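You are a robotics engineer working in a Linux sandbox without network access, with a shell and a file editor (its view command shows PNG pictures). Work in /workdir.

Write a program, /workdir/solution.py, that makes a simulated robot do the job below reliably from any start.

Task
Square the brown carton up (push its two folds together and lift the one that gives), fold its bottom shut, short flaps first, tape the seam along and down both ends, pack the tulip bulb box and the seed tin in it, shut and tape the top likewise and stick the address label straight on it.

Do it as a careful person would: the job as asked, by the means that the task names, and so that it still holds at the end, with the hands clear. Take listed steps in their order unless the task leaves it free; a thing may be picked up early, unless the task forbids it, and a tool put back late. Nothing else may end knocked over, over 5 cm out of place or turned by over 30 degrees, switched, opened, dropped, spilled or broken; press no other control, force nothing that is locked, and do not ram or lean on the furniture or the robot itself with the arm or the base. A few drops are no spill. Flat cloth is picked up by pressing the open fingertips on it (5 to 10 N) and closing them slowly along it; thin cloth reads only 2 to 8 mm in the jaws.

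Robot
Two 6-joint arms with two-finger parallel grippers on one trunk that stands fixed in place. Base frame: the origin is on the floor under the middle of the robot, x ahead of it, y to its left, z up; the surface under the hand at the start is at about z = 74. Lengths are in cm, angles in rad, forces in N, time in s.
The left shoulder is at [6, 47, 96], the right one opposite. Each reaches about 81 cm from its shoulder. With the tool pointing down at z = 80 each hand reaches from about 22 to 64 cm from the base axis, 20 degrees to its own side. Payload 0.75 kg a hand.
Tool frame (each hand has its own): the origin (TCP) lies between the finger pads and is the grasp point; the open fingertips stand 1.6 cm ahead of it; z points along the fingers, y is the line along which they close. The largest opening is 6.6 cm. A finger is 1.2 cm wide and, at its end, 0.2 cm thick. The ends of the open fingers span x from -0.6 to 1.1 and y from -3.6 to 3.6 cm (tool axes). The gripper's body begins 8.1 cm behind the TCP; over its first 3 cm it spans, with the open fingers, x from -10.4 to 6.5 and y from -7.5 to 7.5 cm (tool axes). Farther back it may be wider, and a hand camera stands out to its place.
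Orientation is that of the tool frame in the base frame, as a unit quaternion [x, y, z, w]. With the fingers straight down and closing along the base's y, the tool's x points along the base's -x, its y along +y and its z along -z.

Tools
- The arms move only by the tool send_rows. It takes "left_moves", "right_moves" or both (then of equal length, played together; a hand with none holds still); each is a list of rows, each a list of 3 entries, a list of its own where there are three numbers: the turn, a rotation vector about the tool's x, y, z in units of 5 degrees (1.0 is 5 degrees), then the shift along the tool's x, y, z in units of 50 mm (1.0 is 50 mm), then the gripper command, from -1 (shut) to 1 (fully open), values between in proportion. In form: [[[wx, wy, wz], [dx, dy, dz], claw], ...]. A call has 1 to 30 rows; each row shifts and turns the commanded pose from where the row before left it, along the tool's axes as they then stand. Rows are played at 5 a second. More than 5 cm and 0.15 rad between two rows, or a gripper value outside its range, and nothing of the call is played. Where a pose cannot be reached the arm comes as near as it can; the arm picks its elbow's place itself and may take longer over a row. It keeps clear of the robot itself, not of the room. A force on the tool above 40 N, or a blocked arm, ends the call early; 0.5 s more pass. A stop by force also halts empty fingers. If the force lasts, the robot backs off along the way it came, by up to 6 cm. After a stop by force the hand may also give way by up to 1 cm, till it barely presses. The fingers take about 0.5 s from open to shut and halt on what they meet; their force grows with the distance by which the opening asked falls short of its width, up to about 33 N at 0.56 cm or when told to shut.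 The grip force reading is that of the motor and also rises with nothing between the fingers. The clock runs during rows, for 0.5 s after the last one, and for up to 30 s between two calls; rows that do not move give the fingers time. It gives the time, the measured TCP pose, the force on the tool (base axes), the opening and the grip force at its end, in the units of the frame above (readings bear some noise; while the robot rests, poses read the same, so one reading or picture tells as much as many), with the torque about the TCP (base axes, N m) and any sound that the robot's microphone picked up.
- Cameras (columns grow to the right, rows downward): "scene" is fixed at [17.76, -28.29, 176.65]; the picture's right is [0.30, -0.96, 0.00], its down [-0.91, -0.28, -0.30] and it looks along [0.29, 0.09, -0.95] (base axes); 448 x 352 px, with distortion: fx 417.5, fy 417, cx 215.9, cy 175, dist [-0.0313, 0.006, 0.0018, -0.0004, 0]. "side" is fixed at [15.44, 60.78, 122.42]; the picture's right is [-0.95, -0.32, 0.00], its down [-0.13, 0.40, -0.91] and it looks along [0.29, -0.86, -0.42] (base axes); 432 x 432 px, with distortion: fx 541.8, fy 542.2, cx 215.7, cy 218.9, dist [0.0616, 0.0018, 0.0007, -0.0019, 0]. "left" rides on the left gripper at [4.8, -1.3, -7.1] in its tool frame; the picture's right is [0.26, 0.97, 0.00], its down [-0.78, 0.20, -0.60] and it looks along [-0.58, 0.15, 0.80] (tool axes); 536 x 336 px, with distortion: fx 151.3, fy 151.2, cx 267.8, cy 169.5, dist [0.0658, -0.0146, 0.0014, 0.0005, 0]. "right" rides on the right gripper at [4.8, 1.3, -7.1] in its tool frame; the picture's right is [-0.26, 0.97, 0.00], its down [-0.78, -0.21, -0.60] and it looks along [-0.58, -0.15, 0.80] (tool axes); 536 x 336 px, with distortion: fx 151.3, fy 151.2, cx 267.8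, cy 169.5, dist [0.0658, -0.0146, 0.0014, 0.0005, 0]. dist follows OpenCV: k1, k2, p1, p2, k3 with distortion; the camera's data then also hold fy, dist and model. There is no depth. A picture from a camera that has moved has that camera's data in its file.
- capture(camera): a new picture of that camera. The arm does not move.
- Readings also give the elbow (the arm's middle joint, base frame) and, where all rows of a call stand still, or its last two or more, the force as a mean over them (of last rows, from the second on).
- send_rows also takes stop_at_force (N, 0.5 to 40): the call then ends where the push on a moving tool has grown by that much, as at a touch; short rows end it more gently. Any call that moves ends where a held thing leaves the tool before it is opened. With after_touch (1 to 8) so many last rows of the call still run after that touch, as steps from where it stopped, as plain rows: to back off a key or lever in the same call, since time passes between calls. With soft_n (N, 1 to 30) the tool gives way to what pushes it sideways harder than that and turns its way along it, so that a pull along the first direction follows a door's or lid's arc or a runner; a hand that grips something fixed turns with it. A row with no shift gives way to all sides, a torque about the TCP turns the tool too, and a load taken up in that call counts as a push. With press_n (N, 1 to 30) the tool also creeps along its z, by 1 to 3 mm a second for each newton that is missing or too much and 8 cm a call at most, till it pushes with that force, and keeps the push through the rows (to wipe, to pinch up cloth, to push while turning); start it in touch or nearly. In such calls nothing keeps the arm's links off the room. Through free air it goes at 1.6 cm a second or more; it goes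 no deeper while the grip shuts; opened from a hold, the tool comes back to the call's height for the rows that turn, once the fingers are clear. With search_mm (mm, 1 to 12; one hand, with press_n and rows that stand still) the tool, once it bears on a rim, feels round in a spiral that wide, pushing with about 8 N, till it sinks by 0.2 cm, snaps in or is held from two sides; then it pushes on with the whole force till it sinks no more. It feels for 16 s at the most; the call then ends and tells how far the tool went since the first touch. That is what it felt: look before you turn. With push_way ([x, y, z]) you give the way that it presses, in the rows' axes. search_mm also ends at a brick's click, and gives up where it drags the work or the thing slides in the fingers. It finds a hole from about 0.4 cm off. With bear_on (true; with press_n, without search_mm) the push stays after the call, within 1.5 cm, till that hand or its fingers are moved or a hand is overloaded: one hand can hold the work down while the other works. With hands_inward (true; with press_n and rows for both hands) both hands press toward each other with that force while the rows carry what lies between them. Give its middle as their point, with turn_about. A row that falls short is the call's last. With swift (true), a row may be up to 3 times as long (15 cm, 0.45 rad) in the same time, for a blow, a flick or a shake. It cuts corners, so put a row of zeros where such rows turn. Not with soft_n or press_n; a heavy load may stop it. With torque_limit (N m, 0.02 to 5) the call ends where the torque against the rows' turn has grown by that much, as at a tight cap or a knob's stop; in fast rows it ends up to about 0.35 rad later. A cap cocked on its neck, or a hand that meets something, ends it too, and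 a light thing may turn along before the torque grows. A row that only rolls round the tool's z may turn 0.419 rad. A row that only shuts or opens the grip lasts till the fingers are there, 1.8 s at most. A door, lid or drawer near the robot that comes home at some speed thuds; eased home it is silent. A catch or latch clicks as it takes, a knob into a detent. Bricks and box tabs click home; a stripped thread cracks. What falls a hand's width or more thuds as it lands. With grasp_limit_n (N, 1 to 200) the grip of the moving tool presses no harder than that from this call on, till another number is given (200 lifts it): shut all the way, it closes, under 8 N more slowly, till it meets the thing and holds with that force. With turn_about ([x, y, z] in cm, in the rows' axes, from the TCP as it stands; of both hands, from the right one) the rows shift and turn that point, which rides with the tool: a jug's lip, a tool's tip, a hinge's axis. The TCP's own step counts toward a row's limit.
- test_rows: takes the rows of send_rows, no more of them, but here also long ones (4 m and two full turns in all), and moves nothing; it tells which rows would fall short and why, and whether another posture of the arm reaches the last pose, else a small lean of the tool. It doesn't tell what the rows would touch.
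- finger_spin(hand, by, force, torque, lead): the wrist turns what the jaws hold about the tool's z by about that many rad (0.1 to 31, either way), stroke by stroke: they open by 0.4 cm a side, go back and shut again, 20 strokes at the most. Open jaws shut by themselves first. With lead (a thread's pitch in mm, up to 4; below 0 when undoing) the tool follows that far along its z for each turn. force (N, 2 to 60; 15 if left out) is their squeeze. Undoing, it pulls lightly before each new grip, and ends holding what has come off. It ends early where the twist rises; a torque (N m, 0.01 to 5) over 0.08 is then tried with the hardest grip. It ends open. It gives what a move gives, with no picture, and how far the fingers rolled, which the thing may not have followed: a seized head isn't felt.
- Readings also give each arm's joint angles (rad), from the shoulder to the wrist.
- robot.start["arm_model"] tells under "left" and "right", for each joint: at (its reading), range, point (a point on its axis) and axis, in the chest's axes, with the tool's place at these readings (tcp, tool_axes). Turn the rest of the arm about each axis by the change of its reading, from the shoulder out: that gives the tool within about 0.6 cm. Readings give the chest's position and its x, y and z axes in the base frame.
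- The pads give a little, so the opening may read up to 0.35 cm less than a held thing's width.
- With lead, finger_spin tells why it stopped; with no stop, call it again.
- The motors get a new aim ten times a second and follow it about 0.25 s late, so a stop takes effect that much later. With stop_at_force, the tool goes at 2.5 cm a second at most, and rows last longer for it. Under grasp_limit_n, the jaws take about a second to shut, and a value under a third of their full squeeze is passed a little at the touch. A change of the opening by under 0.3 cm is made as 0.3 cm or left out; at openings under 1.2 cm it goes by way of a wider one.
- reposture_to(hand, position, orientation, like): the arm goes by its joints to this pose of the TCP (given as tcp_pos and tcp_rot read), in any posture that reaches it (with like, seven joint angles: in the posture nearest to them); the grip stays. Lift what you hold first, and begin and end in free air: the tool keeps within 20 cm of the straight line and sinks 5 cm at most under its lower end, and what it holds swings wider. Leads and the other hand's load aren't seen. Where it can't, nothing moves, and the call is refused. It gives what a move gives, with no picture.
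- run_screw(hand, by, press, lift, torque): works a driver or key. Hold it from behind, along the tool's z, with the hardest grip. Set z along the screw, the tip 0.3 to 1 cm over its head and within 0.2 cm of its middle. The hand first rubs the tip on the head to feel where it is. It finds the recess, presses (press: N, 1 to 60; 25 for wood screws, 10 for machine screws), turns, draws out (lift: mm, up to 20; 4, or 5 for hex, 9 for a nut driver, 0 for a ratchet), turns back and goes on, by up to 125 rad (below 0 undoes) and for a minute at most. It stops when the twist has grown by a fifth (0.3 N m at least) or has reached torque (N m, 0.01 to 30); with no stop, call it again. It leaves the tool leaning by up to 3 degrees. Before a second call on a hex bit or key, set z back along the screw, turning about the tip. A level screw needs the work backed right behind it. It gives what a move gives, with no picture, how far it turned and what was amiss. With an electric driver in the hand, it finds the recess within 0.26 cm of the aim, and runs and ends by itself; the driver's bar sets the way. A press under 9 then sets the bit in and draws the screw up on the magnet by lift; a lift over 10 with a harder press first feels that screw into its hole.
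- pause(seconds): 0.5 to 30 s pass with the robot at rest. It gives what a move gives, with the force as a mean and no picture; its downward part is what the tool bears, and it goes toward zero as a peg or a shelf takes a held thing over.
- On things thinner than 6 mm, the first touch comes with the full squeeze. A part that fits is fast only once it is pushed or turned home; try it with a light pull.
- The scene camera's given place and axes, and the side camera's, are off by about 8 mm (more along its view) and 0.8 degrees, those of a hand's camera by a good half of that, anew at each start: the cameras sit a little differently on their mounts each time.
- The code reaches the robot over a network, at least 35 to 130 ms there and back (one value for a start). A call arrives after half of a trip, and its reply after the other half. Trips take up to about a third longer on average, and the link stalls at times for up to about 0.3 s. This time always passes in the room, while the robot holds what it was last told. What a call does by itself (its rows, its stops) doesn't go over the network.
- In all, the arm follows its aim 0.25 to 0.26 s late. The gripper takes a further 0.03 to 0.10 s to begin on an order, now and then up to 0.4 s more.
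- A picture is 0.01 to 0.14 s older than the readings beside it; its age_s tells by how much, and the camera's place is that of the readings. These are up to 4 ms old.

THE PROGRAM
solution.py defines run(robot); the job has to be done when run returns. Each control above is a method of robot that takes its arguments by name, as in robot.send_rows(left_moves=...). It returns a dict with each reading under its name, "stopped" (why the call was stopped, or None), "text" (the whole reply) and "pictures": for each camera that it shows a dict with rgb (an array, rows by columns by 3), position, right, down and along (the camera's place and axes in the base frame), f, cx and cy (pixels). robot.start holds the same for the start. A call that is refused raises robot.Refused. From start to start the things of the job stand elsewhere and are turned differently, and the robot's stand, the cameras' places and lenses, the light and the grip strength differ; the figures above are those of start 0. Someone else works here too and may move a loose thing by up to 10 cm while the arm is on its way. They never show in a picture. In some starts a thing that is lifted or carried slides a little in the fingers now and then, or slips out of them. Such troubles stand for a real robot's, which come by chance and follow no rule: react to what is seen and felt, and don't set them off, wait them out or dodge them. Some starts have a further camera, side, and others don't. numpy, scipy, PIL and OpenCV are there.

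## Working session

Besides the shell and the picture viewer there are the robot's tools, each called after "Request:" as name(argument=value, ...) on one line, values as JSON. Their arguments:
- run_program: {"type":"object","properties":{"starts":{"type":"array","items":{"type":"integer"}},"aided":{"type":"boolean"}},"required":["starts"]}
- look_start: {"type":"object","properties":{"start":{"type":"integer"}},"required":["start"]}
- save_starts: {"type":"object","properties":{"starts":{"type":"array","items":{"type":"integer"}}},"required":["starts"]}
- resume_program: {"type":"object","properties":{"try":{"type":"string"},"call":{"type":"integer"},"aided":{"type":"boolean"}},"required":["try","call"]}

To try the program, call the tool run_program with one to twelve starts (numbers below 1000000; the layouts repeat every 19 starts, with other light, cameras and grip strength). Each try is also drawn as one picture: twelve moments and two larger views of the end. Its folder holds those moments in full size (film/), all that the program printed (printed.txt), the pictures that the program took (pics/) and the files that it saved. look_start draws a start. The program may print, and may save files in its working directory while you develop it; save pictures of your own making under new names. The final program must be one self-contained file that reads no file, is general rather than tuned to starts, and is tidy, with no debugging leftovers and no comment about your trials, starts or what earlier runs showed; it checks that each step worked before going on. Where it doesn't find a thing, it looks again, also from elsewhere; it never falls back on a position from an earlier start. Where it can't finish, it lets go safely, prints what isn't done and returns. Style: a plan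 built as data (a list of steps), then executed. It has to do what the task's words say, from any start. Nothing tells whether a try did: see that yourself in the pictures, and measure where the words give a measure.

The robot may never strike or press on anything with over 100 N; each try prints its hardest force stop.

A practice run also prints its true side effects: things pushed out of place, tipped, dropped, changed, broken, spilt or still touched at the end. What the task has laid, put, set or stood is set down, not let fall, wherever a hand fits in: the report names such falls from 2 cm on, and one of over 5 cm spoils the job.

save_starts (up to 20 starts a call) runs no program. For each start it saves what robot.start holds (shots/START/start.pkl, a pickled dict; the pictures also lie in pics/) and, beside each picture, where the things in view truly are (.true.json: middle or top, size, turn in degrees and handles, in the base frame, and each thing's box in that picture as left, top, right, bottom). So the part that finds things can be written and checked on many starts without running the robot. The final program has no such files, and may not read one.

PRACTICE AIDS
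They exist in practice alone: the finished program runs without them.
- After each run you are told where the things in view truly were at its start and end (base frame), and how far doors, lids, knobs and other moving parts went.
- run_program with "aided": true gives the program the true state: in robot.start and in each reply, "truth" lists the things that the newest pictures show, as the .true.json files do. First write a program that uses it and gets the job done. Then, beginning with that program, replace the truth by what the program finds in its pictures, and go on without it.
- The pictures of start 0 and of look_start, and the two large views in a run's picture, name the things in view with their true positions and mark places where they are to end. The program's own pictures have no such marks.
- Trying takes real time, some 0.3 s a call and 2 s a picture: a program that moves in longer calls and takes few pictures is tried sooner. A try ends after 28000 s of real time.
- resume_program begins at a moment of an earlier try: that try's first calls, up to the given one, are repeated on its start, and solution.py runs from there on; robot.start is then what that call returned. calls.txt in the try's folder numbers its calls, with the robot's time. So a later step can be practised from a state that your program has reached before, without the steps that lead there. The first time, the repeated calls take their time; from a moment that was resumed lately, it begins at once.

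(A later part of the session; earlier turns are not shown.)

View /workdir/v/a.png

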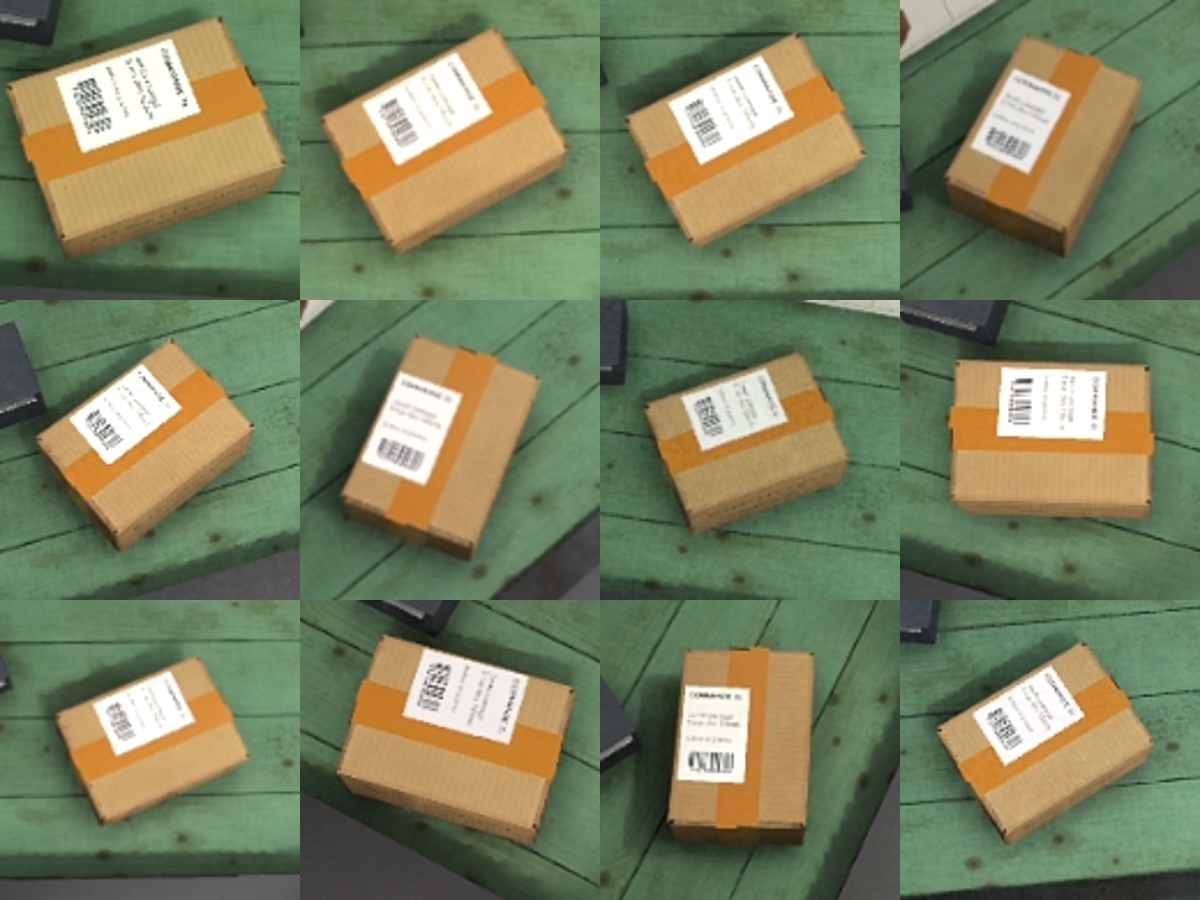

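View /workdir/v/bottoms.png

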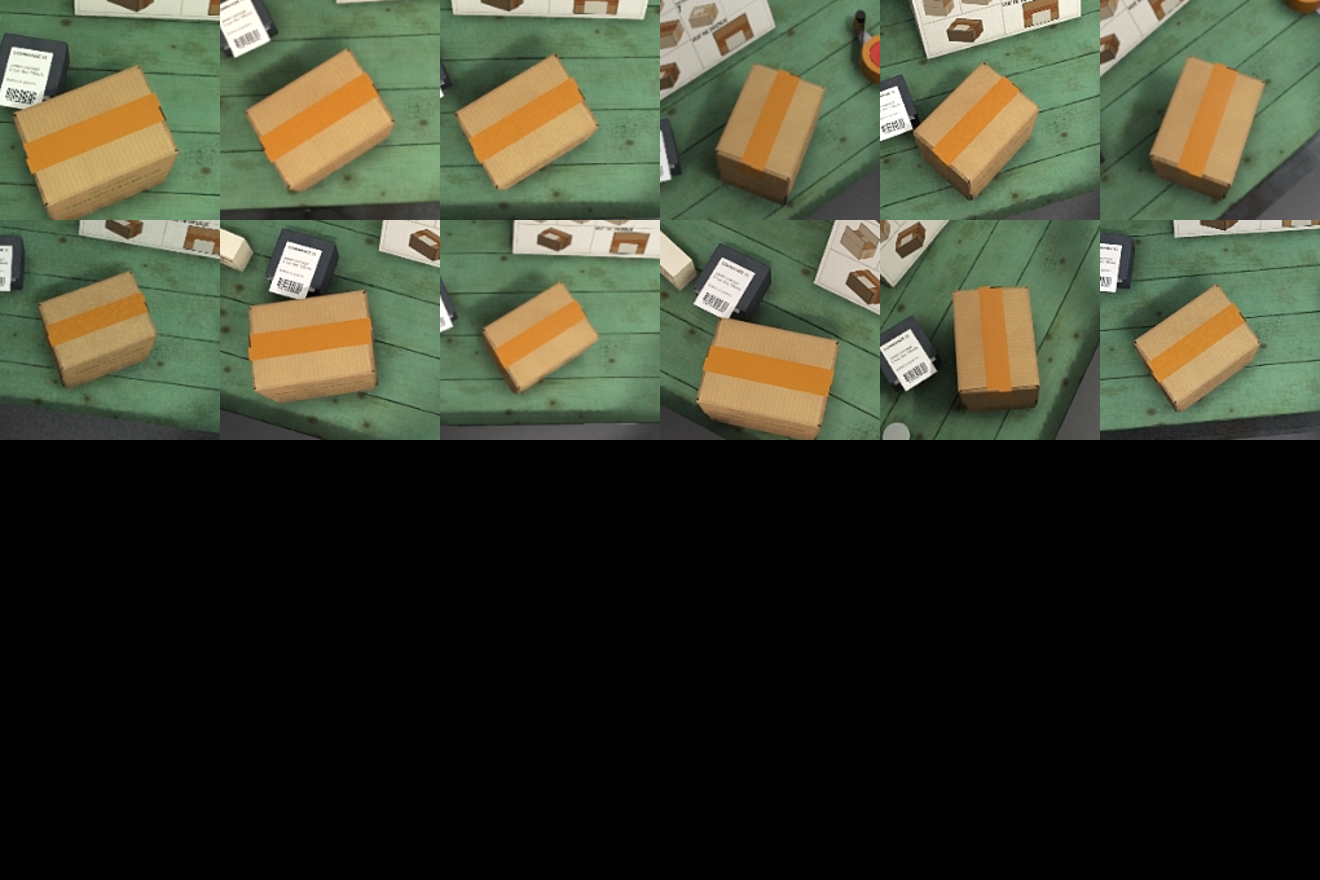

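Request:
run_program(starts=[434,435,436,437,438,440,441,51234,777001,123456,908070,333333])

```text
start 434: the program ran to its end; ended at 1088 s after 642 calls; force stops 0; side effects: none; picture: runs/174_start434/film.png
truly, at the start (base frame, cm): brown carton middle [45.0, -17.0, 74.2], turned -90.0 degrees; tulip bulb box middle [45.8, 0.5, 77.5], turned 91.0 degrees; brown carton inside top [40.5, -17.0, 81.8], turned -90.0 degrees; seed tin middle [51.2, 18.5, 77.7], turned 121.0 degrees; address label middle [59.0, 6.5, 81.5], turned -90.0 degrees; brown carton back bottom flap middle [36.1, -32.0, 75.1], turned to 0.0 degrees (shut 90.0, open 0.0); brown carton back wall middle [45.0, -32.0, 75.1], turned to 178.0 degrees (shut 90.0, open 0.0); brown carton front bottom flap middle [36.1, -17.0, 74.2], turned to 0.0 degrees (shut 90.0, open 0.0); brown carton left bottom flap middle [36.5, -14.0, 74.8], turned to 0.0 degrees (shut 90.0, open 0.0); brown carton left wall middle [45.0, -14.0, 74.8], turned to 2.0 degrees (shut 90.0, open 0.0); brown carton right bottom flap middle [36.5, -35.0, 74.4], turned to -0.0 degrees (shut 90.0, open 0.0); brown carton right wall middle [45.0, -35.0, 74.4], turned to 2.0 degrees (shut 90.0, open 0.0); brown carton back top flap middle [53.9, -32.0, 75.1], turned to 0.0 degrees (shut 90.0, open 0.0); brown carton front top flap middle [53.9, -17.0, 74.2], turned to 0.0 degrees (shut 90.0, open 0.0); brown carton left top flap middle [53.5, -14.0, 74.8], turned to 0.0 degrees (shut 90.0, open 0.0); brown carton right top flap middle [53.5, -35.0, 74.4], turned to -0.0 degrees (shut 90.0, open 0.0)
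truly, at the end (base frame, cm): brown carton middle [48.2, -10.9, 79.2], turned -74.0 degrees; tulip bulb box middle [41.2, -13.1, 77.8], turned -167.0 degrees; brown carton inside top [40.9, -13.0, 74.8], turned -74.0 degrees; seed tin middle [40.9, -7.3, 78.5], turned -138.0 degrees; address label middle [44.2, -11.8, 84.5], turned -163.0 degrees
truly, parts that move: brown carton back bottom flap turns from 90 (shut) to 0 (open) degrees: 0 at the start, -7.1 to 90.4 on the way, 90 at the end; brown carton back wall turns from 90 (shut) to 0 (open) degrees: 178 at the start, 45 to 178 on the way, 91.2 at the end; brown carton front bottom flap turns from 90 (shut) to 0 (open) degrees: 0 at the start, 0 to 90.3 on the way, 90 at the end; brown carton left bottom flap turns from 90 (shut) to 0 (open) degrees: 0 at the start, 0 to 96.1 on the way, 89.7 at the end; brown carton left wall turns from 90 (shut) to 0 (open) degrees: 2 at the start, 2 to 135 on the way, 88.8 at the end; brown carton right bottom flap turns from 90 (shut) to 0 (open) degrees: -0 at the start, -0 to 133.2 on the way, 89.7 at the end; brown carton right wall turns from 90 (shut) to 0 (open) degrees: 2 at the start, 2 to 135 on the way, 88.8 at the end; brown carton back top flap turns from 90 (shut) to 0 (open) degrees: 0 at the start, -0.6 to 90.3 on the way, 90.2 at the end
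The carton is packed, taped and labelled.

start 435: the program ran to its end; ended at 1161 s after 676 calls; force stops 0; side effects: none; picture: runs/174_start435/film.png
truly, at the start (base frame, cm): brown carton middle [30.2, -12.2, 74.2], turned -66.0 degrees; tulip bulb box middle [31.0, 6.0, 77.5], turned 15.0 degrees; brown carton inside top [26.1, -14.0, 81.8], turned -66.0 degrees; seed tin middle [22.3, 15.3, 77.7], turned -105.0 degrees; address label middle [36.1, 19.0, 81.5], turned -54.0 degrees; brown carton left wall middle [28.9, -9.5, 74.8], turned to 2.0 degrees (shut 90.0, open 0.0); brown carton left bottom flap middle [21.2, -12.9, 74.8], turned to 0.0 degrees (shut 90.0, open 0.0); brown carton front bottom flap middle [22.0, -15.8, 74.2], turned to 0.0 degrees (shut 90.0, open 0.0); brown carton left top flap middle [36.7, -6.0, 74.8], turned to 0.0 degrees (shut 90.0, open 0.0); brown carton front top flap middle [38.3, -8.6, 74.2], turned to 0.0 degrees (shut 90.0, open 0.0); label feeder middle [38.2, 20.5, 77.7], turned -54.0 degrees; brown carton back wall middle [36.2, -25.9, 75.1], turned to 178.0 degrees (shut 90.0, open 0.0); brown carton back bottom flap middle [28.1, -29.5, 75.1], turned to 0.0 degrees (shut 90.0, open 0.0); brown carton back top flap middle [44.4, -22.3, 75.1], turned to 0.0 degrees (shut 90.0, open 0.0)
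truly, at the end (base frame, cm): brown carton middle [43.9, -7.5, 79.2], turned -68.0 degrees; tulip bulb box middle [36.4, -10.4, 78.0], turned 24.0 degrees; brown carton inside top [36.8, -10.4, 74.8], turned -68.0 degrees; seed tin middle [32.9, -5.7, 78.5], turned -126.0 degrees; address label middle [39.1, -9.1, 84.5], turned -158.0 degrees; red tape gun middle [38.0, -53.3, 76.9], turned 11.0 degrees; label feeder middle [38.2, 20.5, 77.7], turned -54.0 degrees
truly, parts that move: brown carton left wall turns from 90 (shut) to 0 (open) degrees: 2 at the start, 2 to 135 on the way, 88.8 at the end; brown carton left bottom flap turns from 90 (shut) to 0 (open) degrees: 0 at the start, 0 to 94.5 on the way, 89.7 at the end; brown carton front bottom flap turns from 90 (shut) to 0 (open) degrees: 0 at the start, 0 to 90.3 on the way, 90 at the end; brown carton left top flap turns from 90 (shut) to 0 (open) degrees: 0 at the start, -2.4 to 93.4 on the way, 89.9 at the end; brown carton front top flap turns from 90 (shut) to 0 (open) degrees: 0 at the start, 0 to 90.4 on the way, 90.2 at the end; brown carton back wall turns from 90 (shut) to 0 (open) degrees: 178 at the start, 45 to 178 on the way, 91.2 at the end; brown carton back bottom flap turns from 90 (shut) to 0 (open) degrees: 0 at the start, -8.1 to 90.6 on the way, 90 at the end; brown carton back top flap turns from 90 (shut) to 0 (open) degrees: 0 at the start, -1.2 to 90.3 on the way, 89.9 at the end
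The carton is packed, taped and labelled.

start 436: the program ran to its end; ended at 1146 s after 689 calls; force stops 0; side effects: none; picture: runs/174_start436/film.png
truly, at the start (base frame, cm): tulip bulb box middle [32.2, 11.3, 77.5], turned 59.0 degrees; brown carton inside top [41.2, -13.7, 81.8], turned -91.0 degrees; seed tin middle [40.0, 24.0, 77.7], turned -132.0 degrees; address label middle [56.7, 6.3, 81.5], turned -70.0 degrees; brown carton left bottom flap middle [37.2, -10.6, 74.8], turned to 0.0 degrees (shut 90.0, open 0.0); brown carton front bottom flap middle [36.7, -13.6, 74.2], turned to 0.0 degrees (shut 90.0, open 0.0); brown carton back bottom flap middle [36.4, -28.6, 75.1], turned to 0.0 degrees (shut 90.0, open 0.0); brown carton left wall middle [45.7, -10.8, 74.8], turned to 2.0 degrees (shut 90.0, open 0.0); brown carton right bottom flap middle [36.8, -31.6, 74.4], turned to -0.0 degrees (shut 90.0, open 0.0); brown carton back wall middle [45.3, -28.8, 75.1], turned to 178.0 degrees (shut 90.0, open 0.0); brown carton right wall middle [45.2, -31.8, 74.4], turned to 2.0 degrees (shut 90.0, open 0.0); brown carton left top flap middle [54.2, -11.0, 74.8], turned to 0.0 degrees (shut 90.0, open 0.0); brown carton front top flap middle [54.5, -14.0, 74.2], turned to 0.0 degrees (shut 90.0, open 0.0); brown carton back top flap middle [54.2, -29.0, 75.1], turned to 0.0 degrees (shut 90.0, open 0.0); label feeder middle [59.2, 7.2, 77.7], turned -70.0 degrees
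truly, at the end (base frame, cm): brown carton middle [48.1, -12.8, 79.2], turned -74.0 degrees; tulip bulb box middle [41.1, -14.8, 77.8], turned 15.0 degrees; brown carton inside top [40.8, -14.9, 74.8], turned -74.0 degrees; seed tin middle [40.6, -8.8, 78.5], turned -31.0 degrees; address label middle [43.6, -13.9, 84.5], turned -164.0 degrees
truly, parts that move: brown carton left bottom flap turns from 90 (shut) to 0 (open) degrees: 0 at the start, 0 to 99.3 on the way, 89.7 at the end; brown carton front bottom flap turns from 90 (shut) to 0 (open) degrees: 0 at the start, 0 to 90.3 on the way, 90 at the end; brown carton back bottom flap turns from 90 (shut) to 0 (open) degrees: 0 at the start, -6.4 to 90.5 on the way, 90 at the end; brown carton left wall turns from 90 (shut) to 0 (open) degrees: 2 at the start, 2 to 135 on the way, 88.9 at the end; brown carton right bottom flap turns from 90 (shut) to 0 (open) degrees: -0 at the start, -0 to 135.2 on the way, 89.7 at the end; brown carton back wall turns from 90 (shut) to 0 (open) degrees: 178 at the start, 45 to 178 on the way, 91.1 at the end; brown carton right wall turns from 90 (shut) to 0 (open) degrees: 2 at the start, 2 to 135 on the way, 88.9 at the end; brown carton left top flap turns from 90 (shut) to 0 (open) degrees: 0 at the start, -2 to 98.5 on the way, 89.9 at the end
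Trouble with 'tape the bottom': the tape did not stick to the left end
The carton is packed, taped and labelled.

start 437: the program ran to its end; ended at 1126 s after 659 calls; force stops 0; side effects: none; picture: runs/174_start437/film.png
truly, at the start (base frame, cm): brown carton middle [43.0, -22.6, 74.2], turned -95.0 degrees; tulip bulb box middle [40.0, 0.1, 77.5], turned 1.0 degrees; brown carton inside top [38.6, -22.2, 81.8], turned -95.0 degrees; seed tin middle [44.1, 11.4, 77.7], turned -57.0 degrees; address label middle [60.1, -1.1, 81.5], turned -90.0 degrees; brown carton back bottom flap middle [33.0, -36.8, 75.1], turned to 0.0 degrees (shut 90.0, open 0.0); brown carton back wall middle [41.8, -37.5, 75.1], turned to 178.0 degrees (shut 90.0, open 0.0); brown carton left bottom flap middle [34.8, -18.9, 74.8], turned to 0.0 degrees (shut 90.0, open 0.0); brown carton right bottom flap middle [33.1, -39.8, 74.4], turned to -0.0 degrees (shut 90.0, open 0.0); brown carton right wall middle [41.6, -40.5, 74.4], turned to 2.0 degrees (shut 90.0, open 0.0); brown carton left wall middle [43.3, -19.6, 74.8], turned to 2.0 degrees (shut 90.0, open 0.0); label feeder middle [62.7, -1.1, 77.7], turned -90.0 degrees; brown carton back top flap middle [50.7, -38.2, 75.1], turned to 0.0 degrees (shut 90.0, open 0.0); brown carton front bottom flap middle [34.2, -21.8, 74.2], turned to 0.0 degrees (shut 90.0, open 0.0); brown carton right top flap middle [50.0, -41.2, 74.4], turned to -0.0 degrees (shut 90.0, open 0.0); brown carton front top flap middle [51.9, -23.3, 74.2], turned to 0.0 degrees (shut 90.0, open 0.0)
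truly, at the end (base frame, cm): brown carton middle [51.0, -17.3, 79.2], turned -65.0 degrees; tulip bulb box middle [44.2, -20.4, 78.0], turned 21.0 degrees; brown carton inside top [44.0, -20.6, 74.8], turned -65.0 degrees; seed tin middle [42.8, -14.3, 78.5], turned 54.0 degrees; address label middle [46.7, -19.0, 84.5], turned -154.0 degrees
truly, parts that move: brown carton back bottom flap turns from 90 (shut) to 0 (open) degrees: 0 at the start, -6.4 to 90.6 on the way, 90 at the end; brown carton back wall turns from 90 (shut) to 0 (open) degrees: 178 at the start, 45 to 178 on the way, 91.3 at the end; brown carton left bottom flap turns from 90 (shut) to 0 (open) degrees: 0 at the start, 0 to 100.7 on the way, 89.7 at the end; brown carton right bottom flap turns from 90 (shut) to 0 (open) degrees: -0 at the start, -0 to 132.6 on the way, 89.7 at the end; brown carton right wall turns from 90 (shut) to 0 (open) degrees: 2 at the start, 2 to 135 on the way, 88.7 at the end; brown carton left wall turns from 90 (shut) to 0 (open) degrees: 2 at the start, 2 to 135 on the way, 88.7 at the end; brown carton back top flap turns from 90 (shut) to 0 (open) degrees: 0 at the start, -0.4 to 90.3 on the way, 90.1 at the end; brown carton front bottom flap turns from 90 (shut) to 0 (open) degrees: 0 at the start, 0 to 90.3 on the way, 90 at the end
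The carton is packed, taped and labelled.

start 438: the program ran to its end; ended at 1119 s after 662 calls; force stops 0; side effects: none; picture: runs/174_start438/film.png
truly, at the start (base frame, cm): tulip bulb box middle [40.5, -3.3, 77.5], turned -2.0 degrees; brown carton inside top [40.5, -22.0, 81.8], turned -90.0 degrees; seed tin middle [47.4, 8.4, 77.7], turned -31.0 degrees; address label middle [59.0, 1.5, 81.5], turned -90.0 degrees; brown carton left bottom flap middle [36.5, -19.0, 74.8], turned to 0.0 degrees (shut 90.0, open 0.0); brown carton front bottom flap middle [36.1, -22.0, 74.2], turned to 0.0 degrees (shut 90.0, open 0.0); brown carton left wall middle [45.0, -19.0, 74.8], turned to 2.0 degrees (shut 90.0, open 0.0); brown carton back bottom flap middle [36.1, -37.0, 75.1], turned to 0.0 degrees (shut 90.0, open 0.0); brown carton back wall middle [45.0, -37.0, 75.1], turned to 178.0 degrees (shut 90.0, open 0.0); brown carton right bottom flap middle [36.5, -40.0, 74.4], turned to -0.0 degrees (shut 90.0, open 0.0); brown carton left top flap middle [53.5, -19.0, 74.8], turned to 0.0 degrees (shut 90.0, open 0.0); brown carton right wall middle [45.0, -40.0, 74.4], turned to 2.0 degrees (shut 90.0, open 0.0); brown carton front top flap middle [53.9, -22.0, 74.2], turned to 0.0 degrees (shut 90.0, open 0.0); brown carton back top flap middle [53.9, -37.0, 75.1], turned to 0.0 degrees (shut 90.0, open 0.0); brown carton right top flap middle [53.5, -40.0, 74.4], turned to -0.0 degrees (shut 90.0, open 0.0)
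truly, at the end (base frame, cm): brown carton middle [49.6, -14.8, 79.2], turned -65.0 degrees; tulip bulb box middle [42.8, -17.7, 78.1], turned 16.0 degrees; brown carton inside top [42.7, -18.0, 74.8], turned -65.0 degrees; seed tin middle [42.1, -11.9, 78.5], turned 127.0 degrees; address label middle [45.7, -16.6, 84.5], turned -155.0 degrees
truly, parts that move: brown carton left bottom flap turns from 90 (shut) to 0 (open) degrees: 0 at the start, 0 to 96.5 on the way, 89.7 at the end; brown carton front bottom flap turns from 90 (shut) to 0 (open) degrees: 0 at the start, 0 to 90.3 on the way, 90 at the end; brown carton left wall turns from 90 (shut) to 0 (open) degrees: 2 at the start, 2 to 135 on the way, 88.5 at the end; brown carton back bottom flap turns from 90 (shut) to 0 (open) degrees: 0 at the start, -6.7 to 90.5 on the way, 90 at the end; brown carton back wall turns from 90 (shut) to 0 (open) degrees: 178 at the start, 45 to 178 on the way, 91.5 at the end; brown carton right bottom flap turns from 90 (shut) to 0 (open) degrees: -0 at the start, -0 to 133 on the way, 89.7 at the end; brown carton left top flap turns from 90 (shut) to 0 (open) degrees: 0 at the start, -5.5 to 94.5 on the way, 89.9 at the end; brown carton right wall turns from 90 (shut) to 0 (open) degrees: 2 at the start, 2 to 135 on the way, 88.5 at the end
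The carton is packed, taped and labelled.

start 440: the program ran to its end; ended at 1279 s after 733 calls; force stops 0; side effects: none; picture: runs/174_start440/film.png
truly, at the start (base frame, cm): tulip bulb box middle [36.4, 3.7, 77.5], turned 53.0 degrees; brown carton inside top [44.4, -15.0, 81.8], turned -101.0 degrees; seed tin middle [31.9, 22.2, 77.7], turned -168.0 degrees; address label middle [52.2, 4.2, 81.5], turned -99.0 degrees; brown carton back bottom flap middle [37.1, -28.8, 75.1], turned to 0.0 degrees (shut 90.0, open 0.0); brown carton right bottom flap middle [36.9, -31.9, 74.4], turned to -0.0 degrees (shut 90.0, open 0.0); brown carton front bottom flap middle [40.0, -14.1, 74.2], turned to 0.0 degrees (shut 90.0, open 0.0); brown carton left bottom flap middle [41.0, -11.3, 74.8], turned to 0.0 degrees (shut 90.0, open 0.0); brown carton back wall middle [45.8, -30.6, 75.1], turned to 178.0 degrees (shut 90.0, open 0.0); label feeder middle [54.7, 3.8, 77.7], turned -99.0 degrees; brown carton right wall middle [45.2, -33.5, 74.4], turned to 2.0 degrees (shut 90.0, open 0.0); brown carton left wall middle [49.3, -12.9, 74.8], turned to 2.0 degrees (shut 90.0, open 0.0); brown carton back top flap middle [54.5, -32.3, 75.1], turned to 0.0 degrees (shut 90.0, open 0.0); brown carton front top flap middle [57.5, -17.6, 74.2], turned to 0.0 degrees (shut 90.0, open 0.0); brown carton left top flap middle [57.7, -14.6, 74.8], turned to 0.0 degrees (shut 90.0, open 0.0); red tape gun middle [43.9, -51.2, 76.9], turned 16.0 degrees
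truly, at the end (base frame, cm): brown carton middle [45.9, -6.8, 79.2], turned -65.0 degrees; tulip bulb box middle [39.1, -10.3, 77.8], turned 23.0 degrees; brown carton inside top [38.9, -10.1, 74.8], turned -65.0 degrees; seed tin middle [37.9, -4.7, 78.5], turned -56.0 degrees; address label middle [41.6, -8.8, 84.5], turned -154.0 degrees; red tape gun middle [43.7, -51.1, 76.9], turned 16.0 degrees
truly, parts that move: brown carton back bottom flap turns from 90 (shut) to 0 (open) degrees: 0 at the start, -6.4 to 90.5 on the way, 90 at the end; brown carton right bottom flap turns from 90 (shut) to 0 (open) degrees: -0 at the start, -0 to 134.7 on the way, 89.7 at the end; brown carton front bottom flap turns from 90 (shut) to 0 (open) degrees: 0 at the start, 0 to 90.3 on the way, 90 at the end; brown carton left bottom flap turns from 90 (shut) to 0 (open) degrees: 0 at the start, 0 to 96 on the way, 89.7 at the end; brown carton back wall turns from 90 (shut) to 0 (open) degrees: 178 at the start, 45.1 to 178 on the way, 91.4 at the end; brown carton right wall turns from 90 (shut) to 0 (open) degrees: 2 at the start, 2 to 134.9 on the way, 88.6 at the end; brown carton left wall turns from 90 (shut) to 0 (open) degrees: 2 at the start, 2 to 134.9 on the way, 88.6 at the end; brown carton back top flap turns from 90 (shut) to 0 (open) degrees: 0 at the start, -1.1 to 90.3 on the way, 90.2 at the end
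Trouble with 'slide the flat carton to where there is room': the flat carton did not come along
Trouble with 'take the tape gun': stopped in row 14 (right hand): the held thing left the tool; the commanded pose is now the measured one
Trouble with 'put the tape gun back': stopped in row 8 (right hand): the held thing left the tool; the commanded pose is now the measured one
The carton is packed, taped and labelled.

start 441: the program ran to its end; ended at 1106 s after 666 calls; force stops 0; side effects: none; picture: runs/174_start441/film.png
truly, at the start (base frame, cm): brown carton middle [36.9, -9.4, 74.2], turned -96.0 degrees; tulip bulb box middle [34.3, 11.4, 77.5], turned -30.0 degrees; brown carton inside top [32.4, -8.9, 81.8], turned -96.0 degrees; seed tin middle [30.4, 23.0, 77.7], turned 141.0 degrees; address label middle [55.1, 17.2, 81.5], turned -88.0 degrees; brown carton left wall middle [37.2, -6.4, 74.8], turned to 2.0 degrees (shut 90.0, open 0.0); brown carton left bottom flap middle [28.8, -5.5, 74.8], turned to 0.0 degrees (shut 90.0, open 0.0); brown carton front bottom flap middle [28.0, -8.4, 74.2], turned to 0.0 degrees (shut 90.0, open 0.0); brown carton back wall middle [35.3, -24.3, 75.1], turned to 178.0 degrees (shut 90.0, open 0.0); brown carton back bottom flap middle [26.4, -23.3, 75.1], turned to 0.0 degrees (shut 90.0, open 0.0); brown carton right wall middle [35.0, -27.3, 74.4], turned to 2.0 degrees (shut 90.0, open 0.0); brown carton right bottom flap middle [26.5, -26.4, 74.4], turned to -0.0 degrees (shut 90.0, open 0.0); brown carton left top flap middle [45.6, -7.3, 74.8], turned to 0.0 degrees (shut 90.0, open 0.0); brown carton front top flap middle [45.7, -10.3, 74.2], turned to 0.0 degrees (shut 90.0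, open 0.0); brown carton back top flap middle [44.1, -25.2, 75.1], turned to 0.0 degrees (shut 90.0, open 0.0); brown carton right top flap middle [43.4, -28.2, 74.4], turned to -0.0 degrees (shut 90.0, open 0.0)
truly, at the end (base frame, cm): brown carton middle [46.1, -6.5, 79.2], turned -62.0 degrees; tulip bulb box middle [39.4, -10.1, 77.8], turned 26.0 degrees; brown carton inside top [39.3, -10.1, 74.8], turned -62.0 degrees; seed tin middle [37.9, -4.5, 78.5], turned -105.0 degrees; address label middle [41.9, -8.3, 84.5], turned -151.0 degrees
truly, parts that move: brown carton left wall turns from 90 (shut) to 0 (open) degrees: 2 at the start, 2 to 135 on the way, 89 at the end; brown carton left bottom flap turns from 90 (shut) to 0 (open) degrees: 0 at the start, 0 to 100.4 on the way, 89.7 at the end; brown carton front bottom flap turns from 90 (shut) to 0 (open) degrees: 0 at the start, 0 to 90.3 on the way, 90 at the end; brown carton back wall turns from 90 (shut) to 0 (open) degrees: 178 at the start, 45 to 178 on the way, 91 at the end; brown carton back bottom flap turns from 90 (shut) to 0 (open) degrees: 0 at the start, -10.2 to 90.4 on the way, 90 at the end; brown carton right wall turns from 90 (shut) to 0 (open) degrees: 2 at the start, 2 to 135 on the way, 89 at the end; brown carton right bottom flap turns from 90 (shut) to 0 (open) degrees: -0 at the start, -0 to 133.4 on the way, 89.7 at the end; brown carton left top flap turns from 90 (shut) to 0 (open) degrees: 0 at the start, -1.4 to 96.3 on the way, 89.9 at the end
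Trouble with 'push the folds together and lift one': the fold did not give
The carton is packed, taped and labelled.

start 51234: the program ran to its end; ended at 1117 s after 665 calls; force stops 0; side effects: none; picture: runs/174_start51234/film.png
truly, at the start (base frame, cm): brown carton middle [30.9, -13.8, 74.2], turned -74.0 degrees; tulip bulb box middle [30.0, 10.5, 77.5], turned 23.0 degrees; brown carton inside top [26.7, -15.0, 81.8], turned -74.0 degrees; seed tin middle [35.3, 21.9, 77.7], turned -112.0 degrees; address label middle [49.9, 14.2, 81.5], turned -83.0 degrees; brown carton left wall middle [30.1, -10.9, 74.8], turned to 2.0 degrees (shut 90.0, open 0.0); brown carton left bottom flap middle [21.9, -13.3, 74.8], turned to 0.0 degrees (shut 90.0, open 0.0); brown carton front bottom flap middle [22.4, -16.3, 74.2], turned to 0.0 degrees (shut 90.0, open 0.0); brown carton left top flap middle [38.3, -8.6, 74.8], turned to 0.0 degrees (shut 90.0, open 0.0); brown carton front top flap middle [39.5, -11.4, 74.2], turned to 0.0 degrees (shut 90.0, open 0.0); brown carton back wall middle [35.0, -28.3, 75.1], turned to 178.0 degrees (shut 90.0, open 0.0); brown carton back bottom flap middle [26.5, -30.7, 75.1], turned to 0.0 degrees (shut 90.0, open 0.0); brown carton back top flap middle [43.6, -25.8, 75.1], turned to 0.0 degrees (shut 90.0, open 0.0); brown carton right wall middle [35.9, -31.2, 74.4], turned to 2.0 degrees (shut 90.0, open 0.0); brown carton right bottom flap middle [27.7, -33.5, 74.4], turned to -0.0 degrees (shut 90.0, open 0.0); brown carton right top flap middle [44.0, -28.8, 74.4], turned to -0.0 degrees (shut 90.0, open 0.0)
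truly, at the end (base frame, cm): brown carton middle [43.7, -7.9, 79.2], turned -68.0 degrees; tulip bulb box middle [37.2, -10.6, 77.8], turned -160.0 degrees; brown carton inside top [36.6, -10.8, 74.8], turned -68.0 degrees; seed tin middle [36.2, -4.5, 78.5], turned -11.0 degrees; address label middle [39.6, -9.2, 84.5], turned -160.0 degrees; red tape gun middle [38.8, -49.5, 76.9], turned 9.0 degrees
truly, parts that move: brown carton left wall turns from 90 (shut) to 0 (open) degrees: 2 at the start, 2 to 135 on the way, 89.1 at the end; brown carton left bottom flap turns from 90 (shut) to 0 (open) degrees: 0 at the start, 0 to 97.3 on the way, 89.7 at the end; brown carton front bottom flap turns from 90 (shut) to 0 (open) degrees: 0 at the start, 0 to 90.3 on the way, 90 at the end; brown carton left top flap turns from 90 (shut) to 0 (open) degrees: 0 at the start, -4.1 to 95.7 on the way, 89.9 at the end; brown carton front top flap turns from 90 (shut) to 0 (open) degrees: 0 at the start, -0.3 to 90.3 on the way, 90.2 at the end; brown carton back wall turns from 90 (shut) to 0 (open) degrees: 178 at the start, 45 to 178 on the way, 90.9 at the end; brown carton back bottom flap turns from 90 (shut) to 0 (open) degrees: 0 at the start, -7.3 to 90.4 on the way, 90 at the end; brown carton back top flap turns from 90 (shut) to 0 (open) degrees: 0 at the start, -1.7 to 90.3 on the way, 90.2 at the end
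The carton is packed, taped and labelled.

start 777001: the program ran to its end; ended at 1096 s after 644 calls; force stops 0; side effects: none; picture: runs/174_start777001/film.png
truly, at the start (base frame, cm): brown carton middle [41.8, -11.2, 74.2], turned -109.0 degrees; tulip bulb box middle [43.5, 11.7, 77.5], turned 92.0 degrees; brown carton inside top [37.6, -9.8, 81.8], turned -109.0 degrees; seed tin middle [30.1, 19.5, 77.7], turned -98.0 degrees; address label middle [59.4, 8.2, 81.5], turned -101.0 degrees; brown carton back bottom flap middle [28.6, -22.5, 75.1], turned to 0.0 degrees (shut 90.0, open 0.0); brown carton front bottom flap middle [33.4, -8.4, 74.2], turned to 0.0 degrees (shut 90.0, open 0.0); brown carton left bottom flap middle [34.8, -5.6, 74.8], turned to 0.0 degrees (shut 90.0, open 0.0); brown carton back wall middle [37.0, -25.4, 75.1], turned to 178.0 degrees (shut 90.0, open 0.0); brown carton right bottom flap middle [27.9, -25.5, 74.4], turned to -0.0 degrees (shut 90.0, open 0.0); brown carton left wall middle [42.8, -8.4, 74.8], turned to 2.0 degrees (shut 90.0, open 0.0); brown carton back top flap middle [45.4, -28.3, 75.1], turned to 0.0 degrees (shut 90.0, open 0.0); brown carton left top flap middle [50.8, -11.2, 74.8], turned to 0.0 degrees (shut 90.0, open 0.0); brown carton front top flap middle [50.2, -14.1, 74.2], turned to 0.0 degrees (shut 90.0, open 0.0); label feeder middle [61.9, 7.7, 77.7], turned -101.0 degrees
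truly, at the end (base frame, cm): brown carton middle [46.5, -7.0, 79.2], turned -63.0 degrees; tulip bulb box middle [40.0, -10.5, 77.8], turned -155.0 degrees; brown carton inside top [39.6, -10.5, 74.8], turned -63.0 degrees; seed tin middle [38.5, -4.9, 78.5], turned 17.0 degrees; address label middle [42.6, -8.9, 84.5], turned -152.0 degrees; red tape gun middle [44.3, -50.0, 76.9], turned 0.0 degrees
truly, parts that move: brown carton back bottom flap turns from 90 (shut) to 0 (open) degrees: 0 at the start, -8.2 to 90.5 on the way, 90 at the end; brown carton front bottom flap turns from 90 (shut) to 0 (open) degrees: 0 at the start, 0 to 90.3 on the way, 90 at the end; brown carton left bottom flap turns from 90 (shut) to 0 (open) degrees: 0 at the start, 0 to 95.5 on the way, 89.7 at the end; brown carton back wall turns from 90 (shut) to 0 (open) degrees: 178 at the start, 45 to 178 on the way, 91.2 at the end; brown carton right bottom flap turns from 90 (shut) to 0 (open) degrees: -0 at the start, -0 to 132.6 on the way, 89.7 at the end; brown carton left wall turns from 90 (shut) to 0 (open) degrees: 2 at the start, 2 to 135 on the way, 88.8 at the end; brown carton back top flap turns from 90 (shut) to 0 (open) degrees: 0 at the start, -0.1 to 90.3 on the way, 90.2 at the end; brown carton left top flap turns from 90 (shut) to 0 (open) degrees: 0 at the start, -1.4 to 98.5 on the way, 89.9 at the end
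The carton is packed, taped and labelled.

start 123456: the program ran to its end; ended at 1184 s after 711 calls; force stops 0; side effects: none; picture: runs/174_start123456/film.png
truly, at the start (base frame, cm): brown carton middle [30.0, -22.0, 74.2], turned -90.0 degrees; tulip bulb box middle [24.3, -0.1, 77.5], turned -107.0 degrees; brown carton inside top [25.5, -22.0, 81.8], turned -90.0 degrees; seed tin middle [35.9, 10.0, 77.7], turned -171.0 degrees; address label middle [44.0, 1.5, 81.5], turned -90.0 degrees; label feeder middle [46.6, 1.5, 77.7], turned -90.0 degrees; brown carton left top flap middle [38.5, -19.0, 74.8], turned to 0.0 degrees (shut 90.0, open 0.0); brown carton left wall middle [30.0, -19.0, 74.8], turned to 2.0 degrees (shut 90.0, open 0.0); brown carton back top flap middle [38.9, -37.0, 75.1], turned to 0.0 degrees (shut 90.0, open 0.0); brown carton back wall middle [30.0, -37.0, 75.1], turned to 178.0 degrees (shut 90.0, open 0.0); brown carton right top flap middle [38.5, -40.0, 74.4], turned to -0.0 degrees (shut 90.0, open 0.0); brown carton left bottom flap middle [21.5, -19.0, 74.8], turned to 0.0 degrees (shut 90.0, open 0.0); brown carton front top flap middle [38.9, -22.0, 74.2], turned to 0.0 degrees (shut 90.0, open 0.0); brown carton right wall middle [30.0, -40.0, 74.4], turned to 2.0 degrees (shut 90.0, open 0.0); brown carton back bottom flap middle [21.1, -37.0, 75.1], turned to 0.0 degrees (shut 90.0, open 0.0); brown carton front bottom flap middle [21.1, -22.0, 74.2], turned to 0.0 degrees (shut 90.0, open 0.0)
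truly, at the end (base frame, cm): brown carton middle [37.9, -12.2, 79.2], turned -80.0 degrees; tulip bulb box middle [30.0, -13.6, 77.8], turned 9.0 degrees; brown carton inside top [30.3, -13.5, 74.8], turned -80.0 degrees; seed tin middle [30.5, -7.5, 78.5], turned -77.0 degrees; address label middle [33.6, -13.1, 84.5], turned -171.0 degrees; red tape gun middle [33.1, -60.0, 76.9], turned 11.0 degrees
truly, parts that move: brown carton left top flap turns from 90 (shut) to 0 (open) degrees: 0 at the start, -2.1 to 96.3 on the way, 89.9 at the end; brown carton left wall turns from 90 (shut) to 0 (open) degrees: 2 at the start, 2 to 135 on the way, 88.6 at the end; brown carton back top flap turns from 90 (shut) to 0 (open) degrees: 0 at the start, -1.8 to 90.3 on the way, 89.9 at the end; brown carton back wall turns from 90 (shut) to 0 (open) degrees: 178 at the start, 45 to 178 on the way, 91.4 at the end; brown carton right top flap turns from 90 (shut) to 0 (open) degrees: -0 at the start, -0 to 129.7 on the way, 90 at the end; brown carton left bottom flap turns from 90 (shut) to 0 (open) degrees: 0 at the start, 0 to 96.9 on the way, 89.7 at the end; brown carton front top flap turns from 90 (shut) to 0 (open) degrees: 0 at the start, -0.8 to 90.6 on the way, 90.3 at the end; brown carton right wall turns from 90 (shut) to 0 (open) degrees: 2 at the start, 2 to 135 on the way, 88.6 at the end
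Trouble with 'slide the flat carton to where there is room': the flat carton did not come along
The carton is packed, taped and labelled.

start 908070: the program ran to its end; ended at 1065 s after 643 calls; force stops 0; side effects: none; picture: runs/174_start908070/film.png
truly, at the start (base frame, cm): tulip bulb box middle [36.4, 3.7, 77.5], turned 53.0 degrees; brown carton inside top [44.4, -15.0, 81.8], turned -101.0 degrees; seed tin middle [31.9, 22.2, 77.7], turned -168.0 degrees; address label middle [52.2, 4.2, 81.5], turned -99.0 degrees; brown carton back bottom flap middle [37.1, -28.8, 75.1], turned to 0.0 degrees (shut 90.0, open 0.0); brown carton front bottom flap middle [40.0, -14.1, 74.2], turned to 0.0 degrees (shut 90.0, open 0.0); brown carton left bottom flap middle [41.0, -11.3, 74.8], turned to 0.0 degrees (shut 90.0, open 0.0); brown carton right bottom flap middle [36.9, -31.9, 74.4], turned to -0.0 degrees (shut 90.0, open 0.0); brown carton back wall middle [45.8, -30.6, 75.1], turned to 178.0 degrees (shut 90.0, open 0.0); brown carton left wall middle [49.3, -12.9, 74.8], turned to 2.0 degrees (shut 90.0, open 0.0); brown carton right wall middle [45.2, -33.5, 74.4], turned to 2.0 degrees (shut 90.0, open 0.0); brown carton back top flap middle [54.5, -32.3, 75.1], turned to 0.0 degrees (shut 90.0, open 0.0); label feeder middle [54.7, 3.8, 77.7], turned -99.0 degrees; brown carton front top flap middle [57.5, -17.6, 74.2], turned to 0.0 degrees (shut 90.0, open 0.0); brown carton left top flap middle [57.7, -14.6, 74.8], turned to 0.0 degrees (shut 90.0, open 0.0); red tape gun middle [43.9, -51.2, 76.9], turned 16.0 degrees
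truly, at the end (base frame, cm): brown carton middle [45.9, -6.7, 79.2], turned -63.0 degrees; tulip bulb box middle [39.3, -10.1, 77.8], turned 26.0 degrees; brown carton inside top [39.1, -10.2, 74.8], turned -63.0 degrees; seed tin middle [38.0, -4.3, 78.5], turned -55.0 degrees; address label middle [41.7, -8.7, 84.5], turned -153.0 degrees; red tape gun middle [43.9, -51.3, 76.9], turned 15.0 degrees
truly, parts that move: brown carton back bottom flap turns from 90 (shut) to 0 (open) degrees: 0 at the start, -7 to 90.5 on the way, 90 at the end; brown carton front bottom flap turns from 90 (shut) to 0 (open) degrees: 0 at the start, 0 to 90.3 on the way, 90 at the end; brown carton left bottom flap turns from 90 (shut) to 0 (open) degrees: 0 at the start, 0 to 104.9 on the way, 89.7 at the end; brown carton right bottom flap turns from 90 (shut) to 0 (open) degrees: -0 at the start, -0 to 134.2 on the way, 89.7 at the end; brown carton back wall turns from 90 (shut) to 0 (open) degrees: 178 at the start, 45.1 to 178 on the way, 91.5 at the end; brown carton left wall turns from 90 (shut) to 0 (open) degrees: 2 at the start, 2 to 134.9 on the way, 88.5 at the end; brown carton right wall turns from 90 (shut) to 0 (open) degrees: 2 at the start, 2 to 134.9 on the way, 88.5 at the end; brown carton back top flap turns from 90 (shut) to 0 (open) degrees: 0 at the start, -2.4 to 90.3 on the way, 90.2 at the end
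The carton is packed, taped and labelled.

start 333333: the program ran to its end; ended at 1070 s after 629 calls; force stops 0; side effects: none; picture: runs/174_start333333/film.png
truly, at the start (base frame, cm): brown carton middle [45.0, -17.0, 74.2], turned -90.0 degrees; tulip bulb box middle [45.8, 0.5, 77.5], turned 90.0 degrees; brown carton inside top [40.5, -17.0, 81.8], turned -90.0 degrees; seed tin middle [51.2, 18.5, 77.7], turned 121.0 degrees; address label middle [59.0, 6.5, 81.5], turned -90.0 degrees; brown carton back bottom flap middle [36.1, -32.0, 75.1], turned to 0.0 degrees (shut 90.0, open 0.0); brown carton front bottom flap middle [36.1, -17.0, 74.2], turned to 0.0 degrees (shut 90.0, open 0.0); brown carton left bottom flap middle [36.5, -14.0, 74.8], turned to 0.0 degrees (shut 90.0, open 0.0); brown carton right bottom flap middle [36.5, -35.0, 74.4], turned to -0.0 degrees (shut 90.0, open 0.0); brown carton back wall middle [45.0, -32.0, 75.1], turned to 178.0 degrees (shut 90.0, open 0.0); brown carton left wall middle [45.0, -14.0, 74.8], turned to 2.0 degrees (shut 90.0, open 0.0); brown carton right wall middle [45.0, -35.0, 74.4], turned to 2.0 degrees (shut 90.0, open 0.0); brown carton back top flap middle [53.9, -32.0, 75.1], turned to 0.0 degrees (shut 90.0, open 0.0); brown carton left top flap middle [53.5, -14.0, 74.8], turned to 0.0 degrees (shut 90.0, open 0.0); brown carton front top flap middle [53.9, -17.0, 74.2], turned to 0.0 degrees (shut 90.0, open 0.0); label feeder middle [61.6, 6.5, 77.7], turned -90.0 degrees
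truly, at the end (base frame, cm): tulip bulb box middle [40.3, -14.1, 77.8], turned -166.0 degrees; brown carton inside top [40.2, -14.0, 74.8], turned -74.0 degrees; seed tin middle [40.0, -8.0, 78.5], turned -141.0 degrees; address label middle [43.2, -13.2, 84.5], turned -164.0 degrees
truly, parts that move: brown carton back bottom flap turns from 90 (shut) to 0 (open) degrees: 0 at the start, -7.9 to 90.5 on the way, 90 at the end; brown carton front bottom flap turns from 90 (shut) to 0 (open) degrees: 0 at the start, 0 to 90.3 on the way, 90 at the end; brown carton left bottom flap turns from 90 (shut) to 0 (open) degrees: 0 at the start, 0 to 97 on the way, 89.7 at the end; brown carton right bottom flap turns from 90 (shut) to 0 (open) degrees: -0 at the start, -0 to 132.5 on the way, 89.7 at the end; brown carton back wall turns from 90 (shut) to 0 (open) degrees: 178 at the start, 45 to 178 on the way, 91.4 at the end; brown carton left wall turns from 90 (shut) to 0 (open) degrees: 2 at the start, 2 to 135 on the way, 88.6 at the end; brown carton right wall turns from 90 (shut) to 0 (open) degrees: 2 at the start, 2 to 135 on the way, 88.6 at the end; brown carton back top flap turns from 90 (shut) to 0 (open) degrees: 0 at the start, -1.9 to 90.3 on the way, 90.2 at the end
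The carton is packed, taped and labelled.
```

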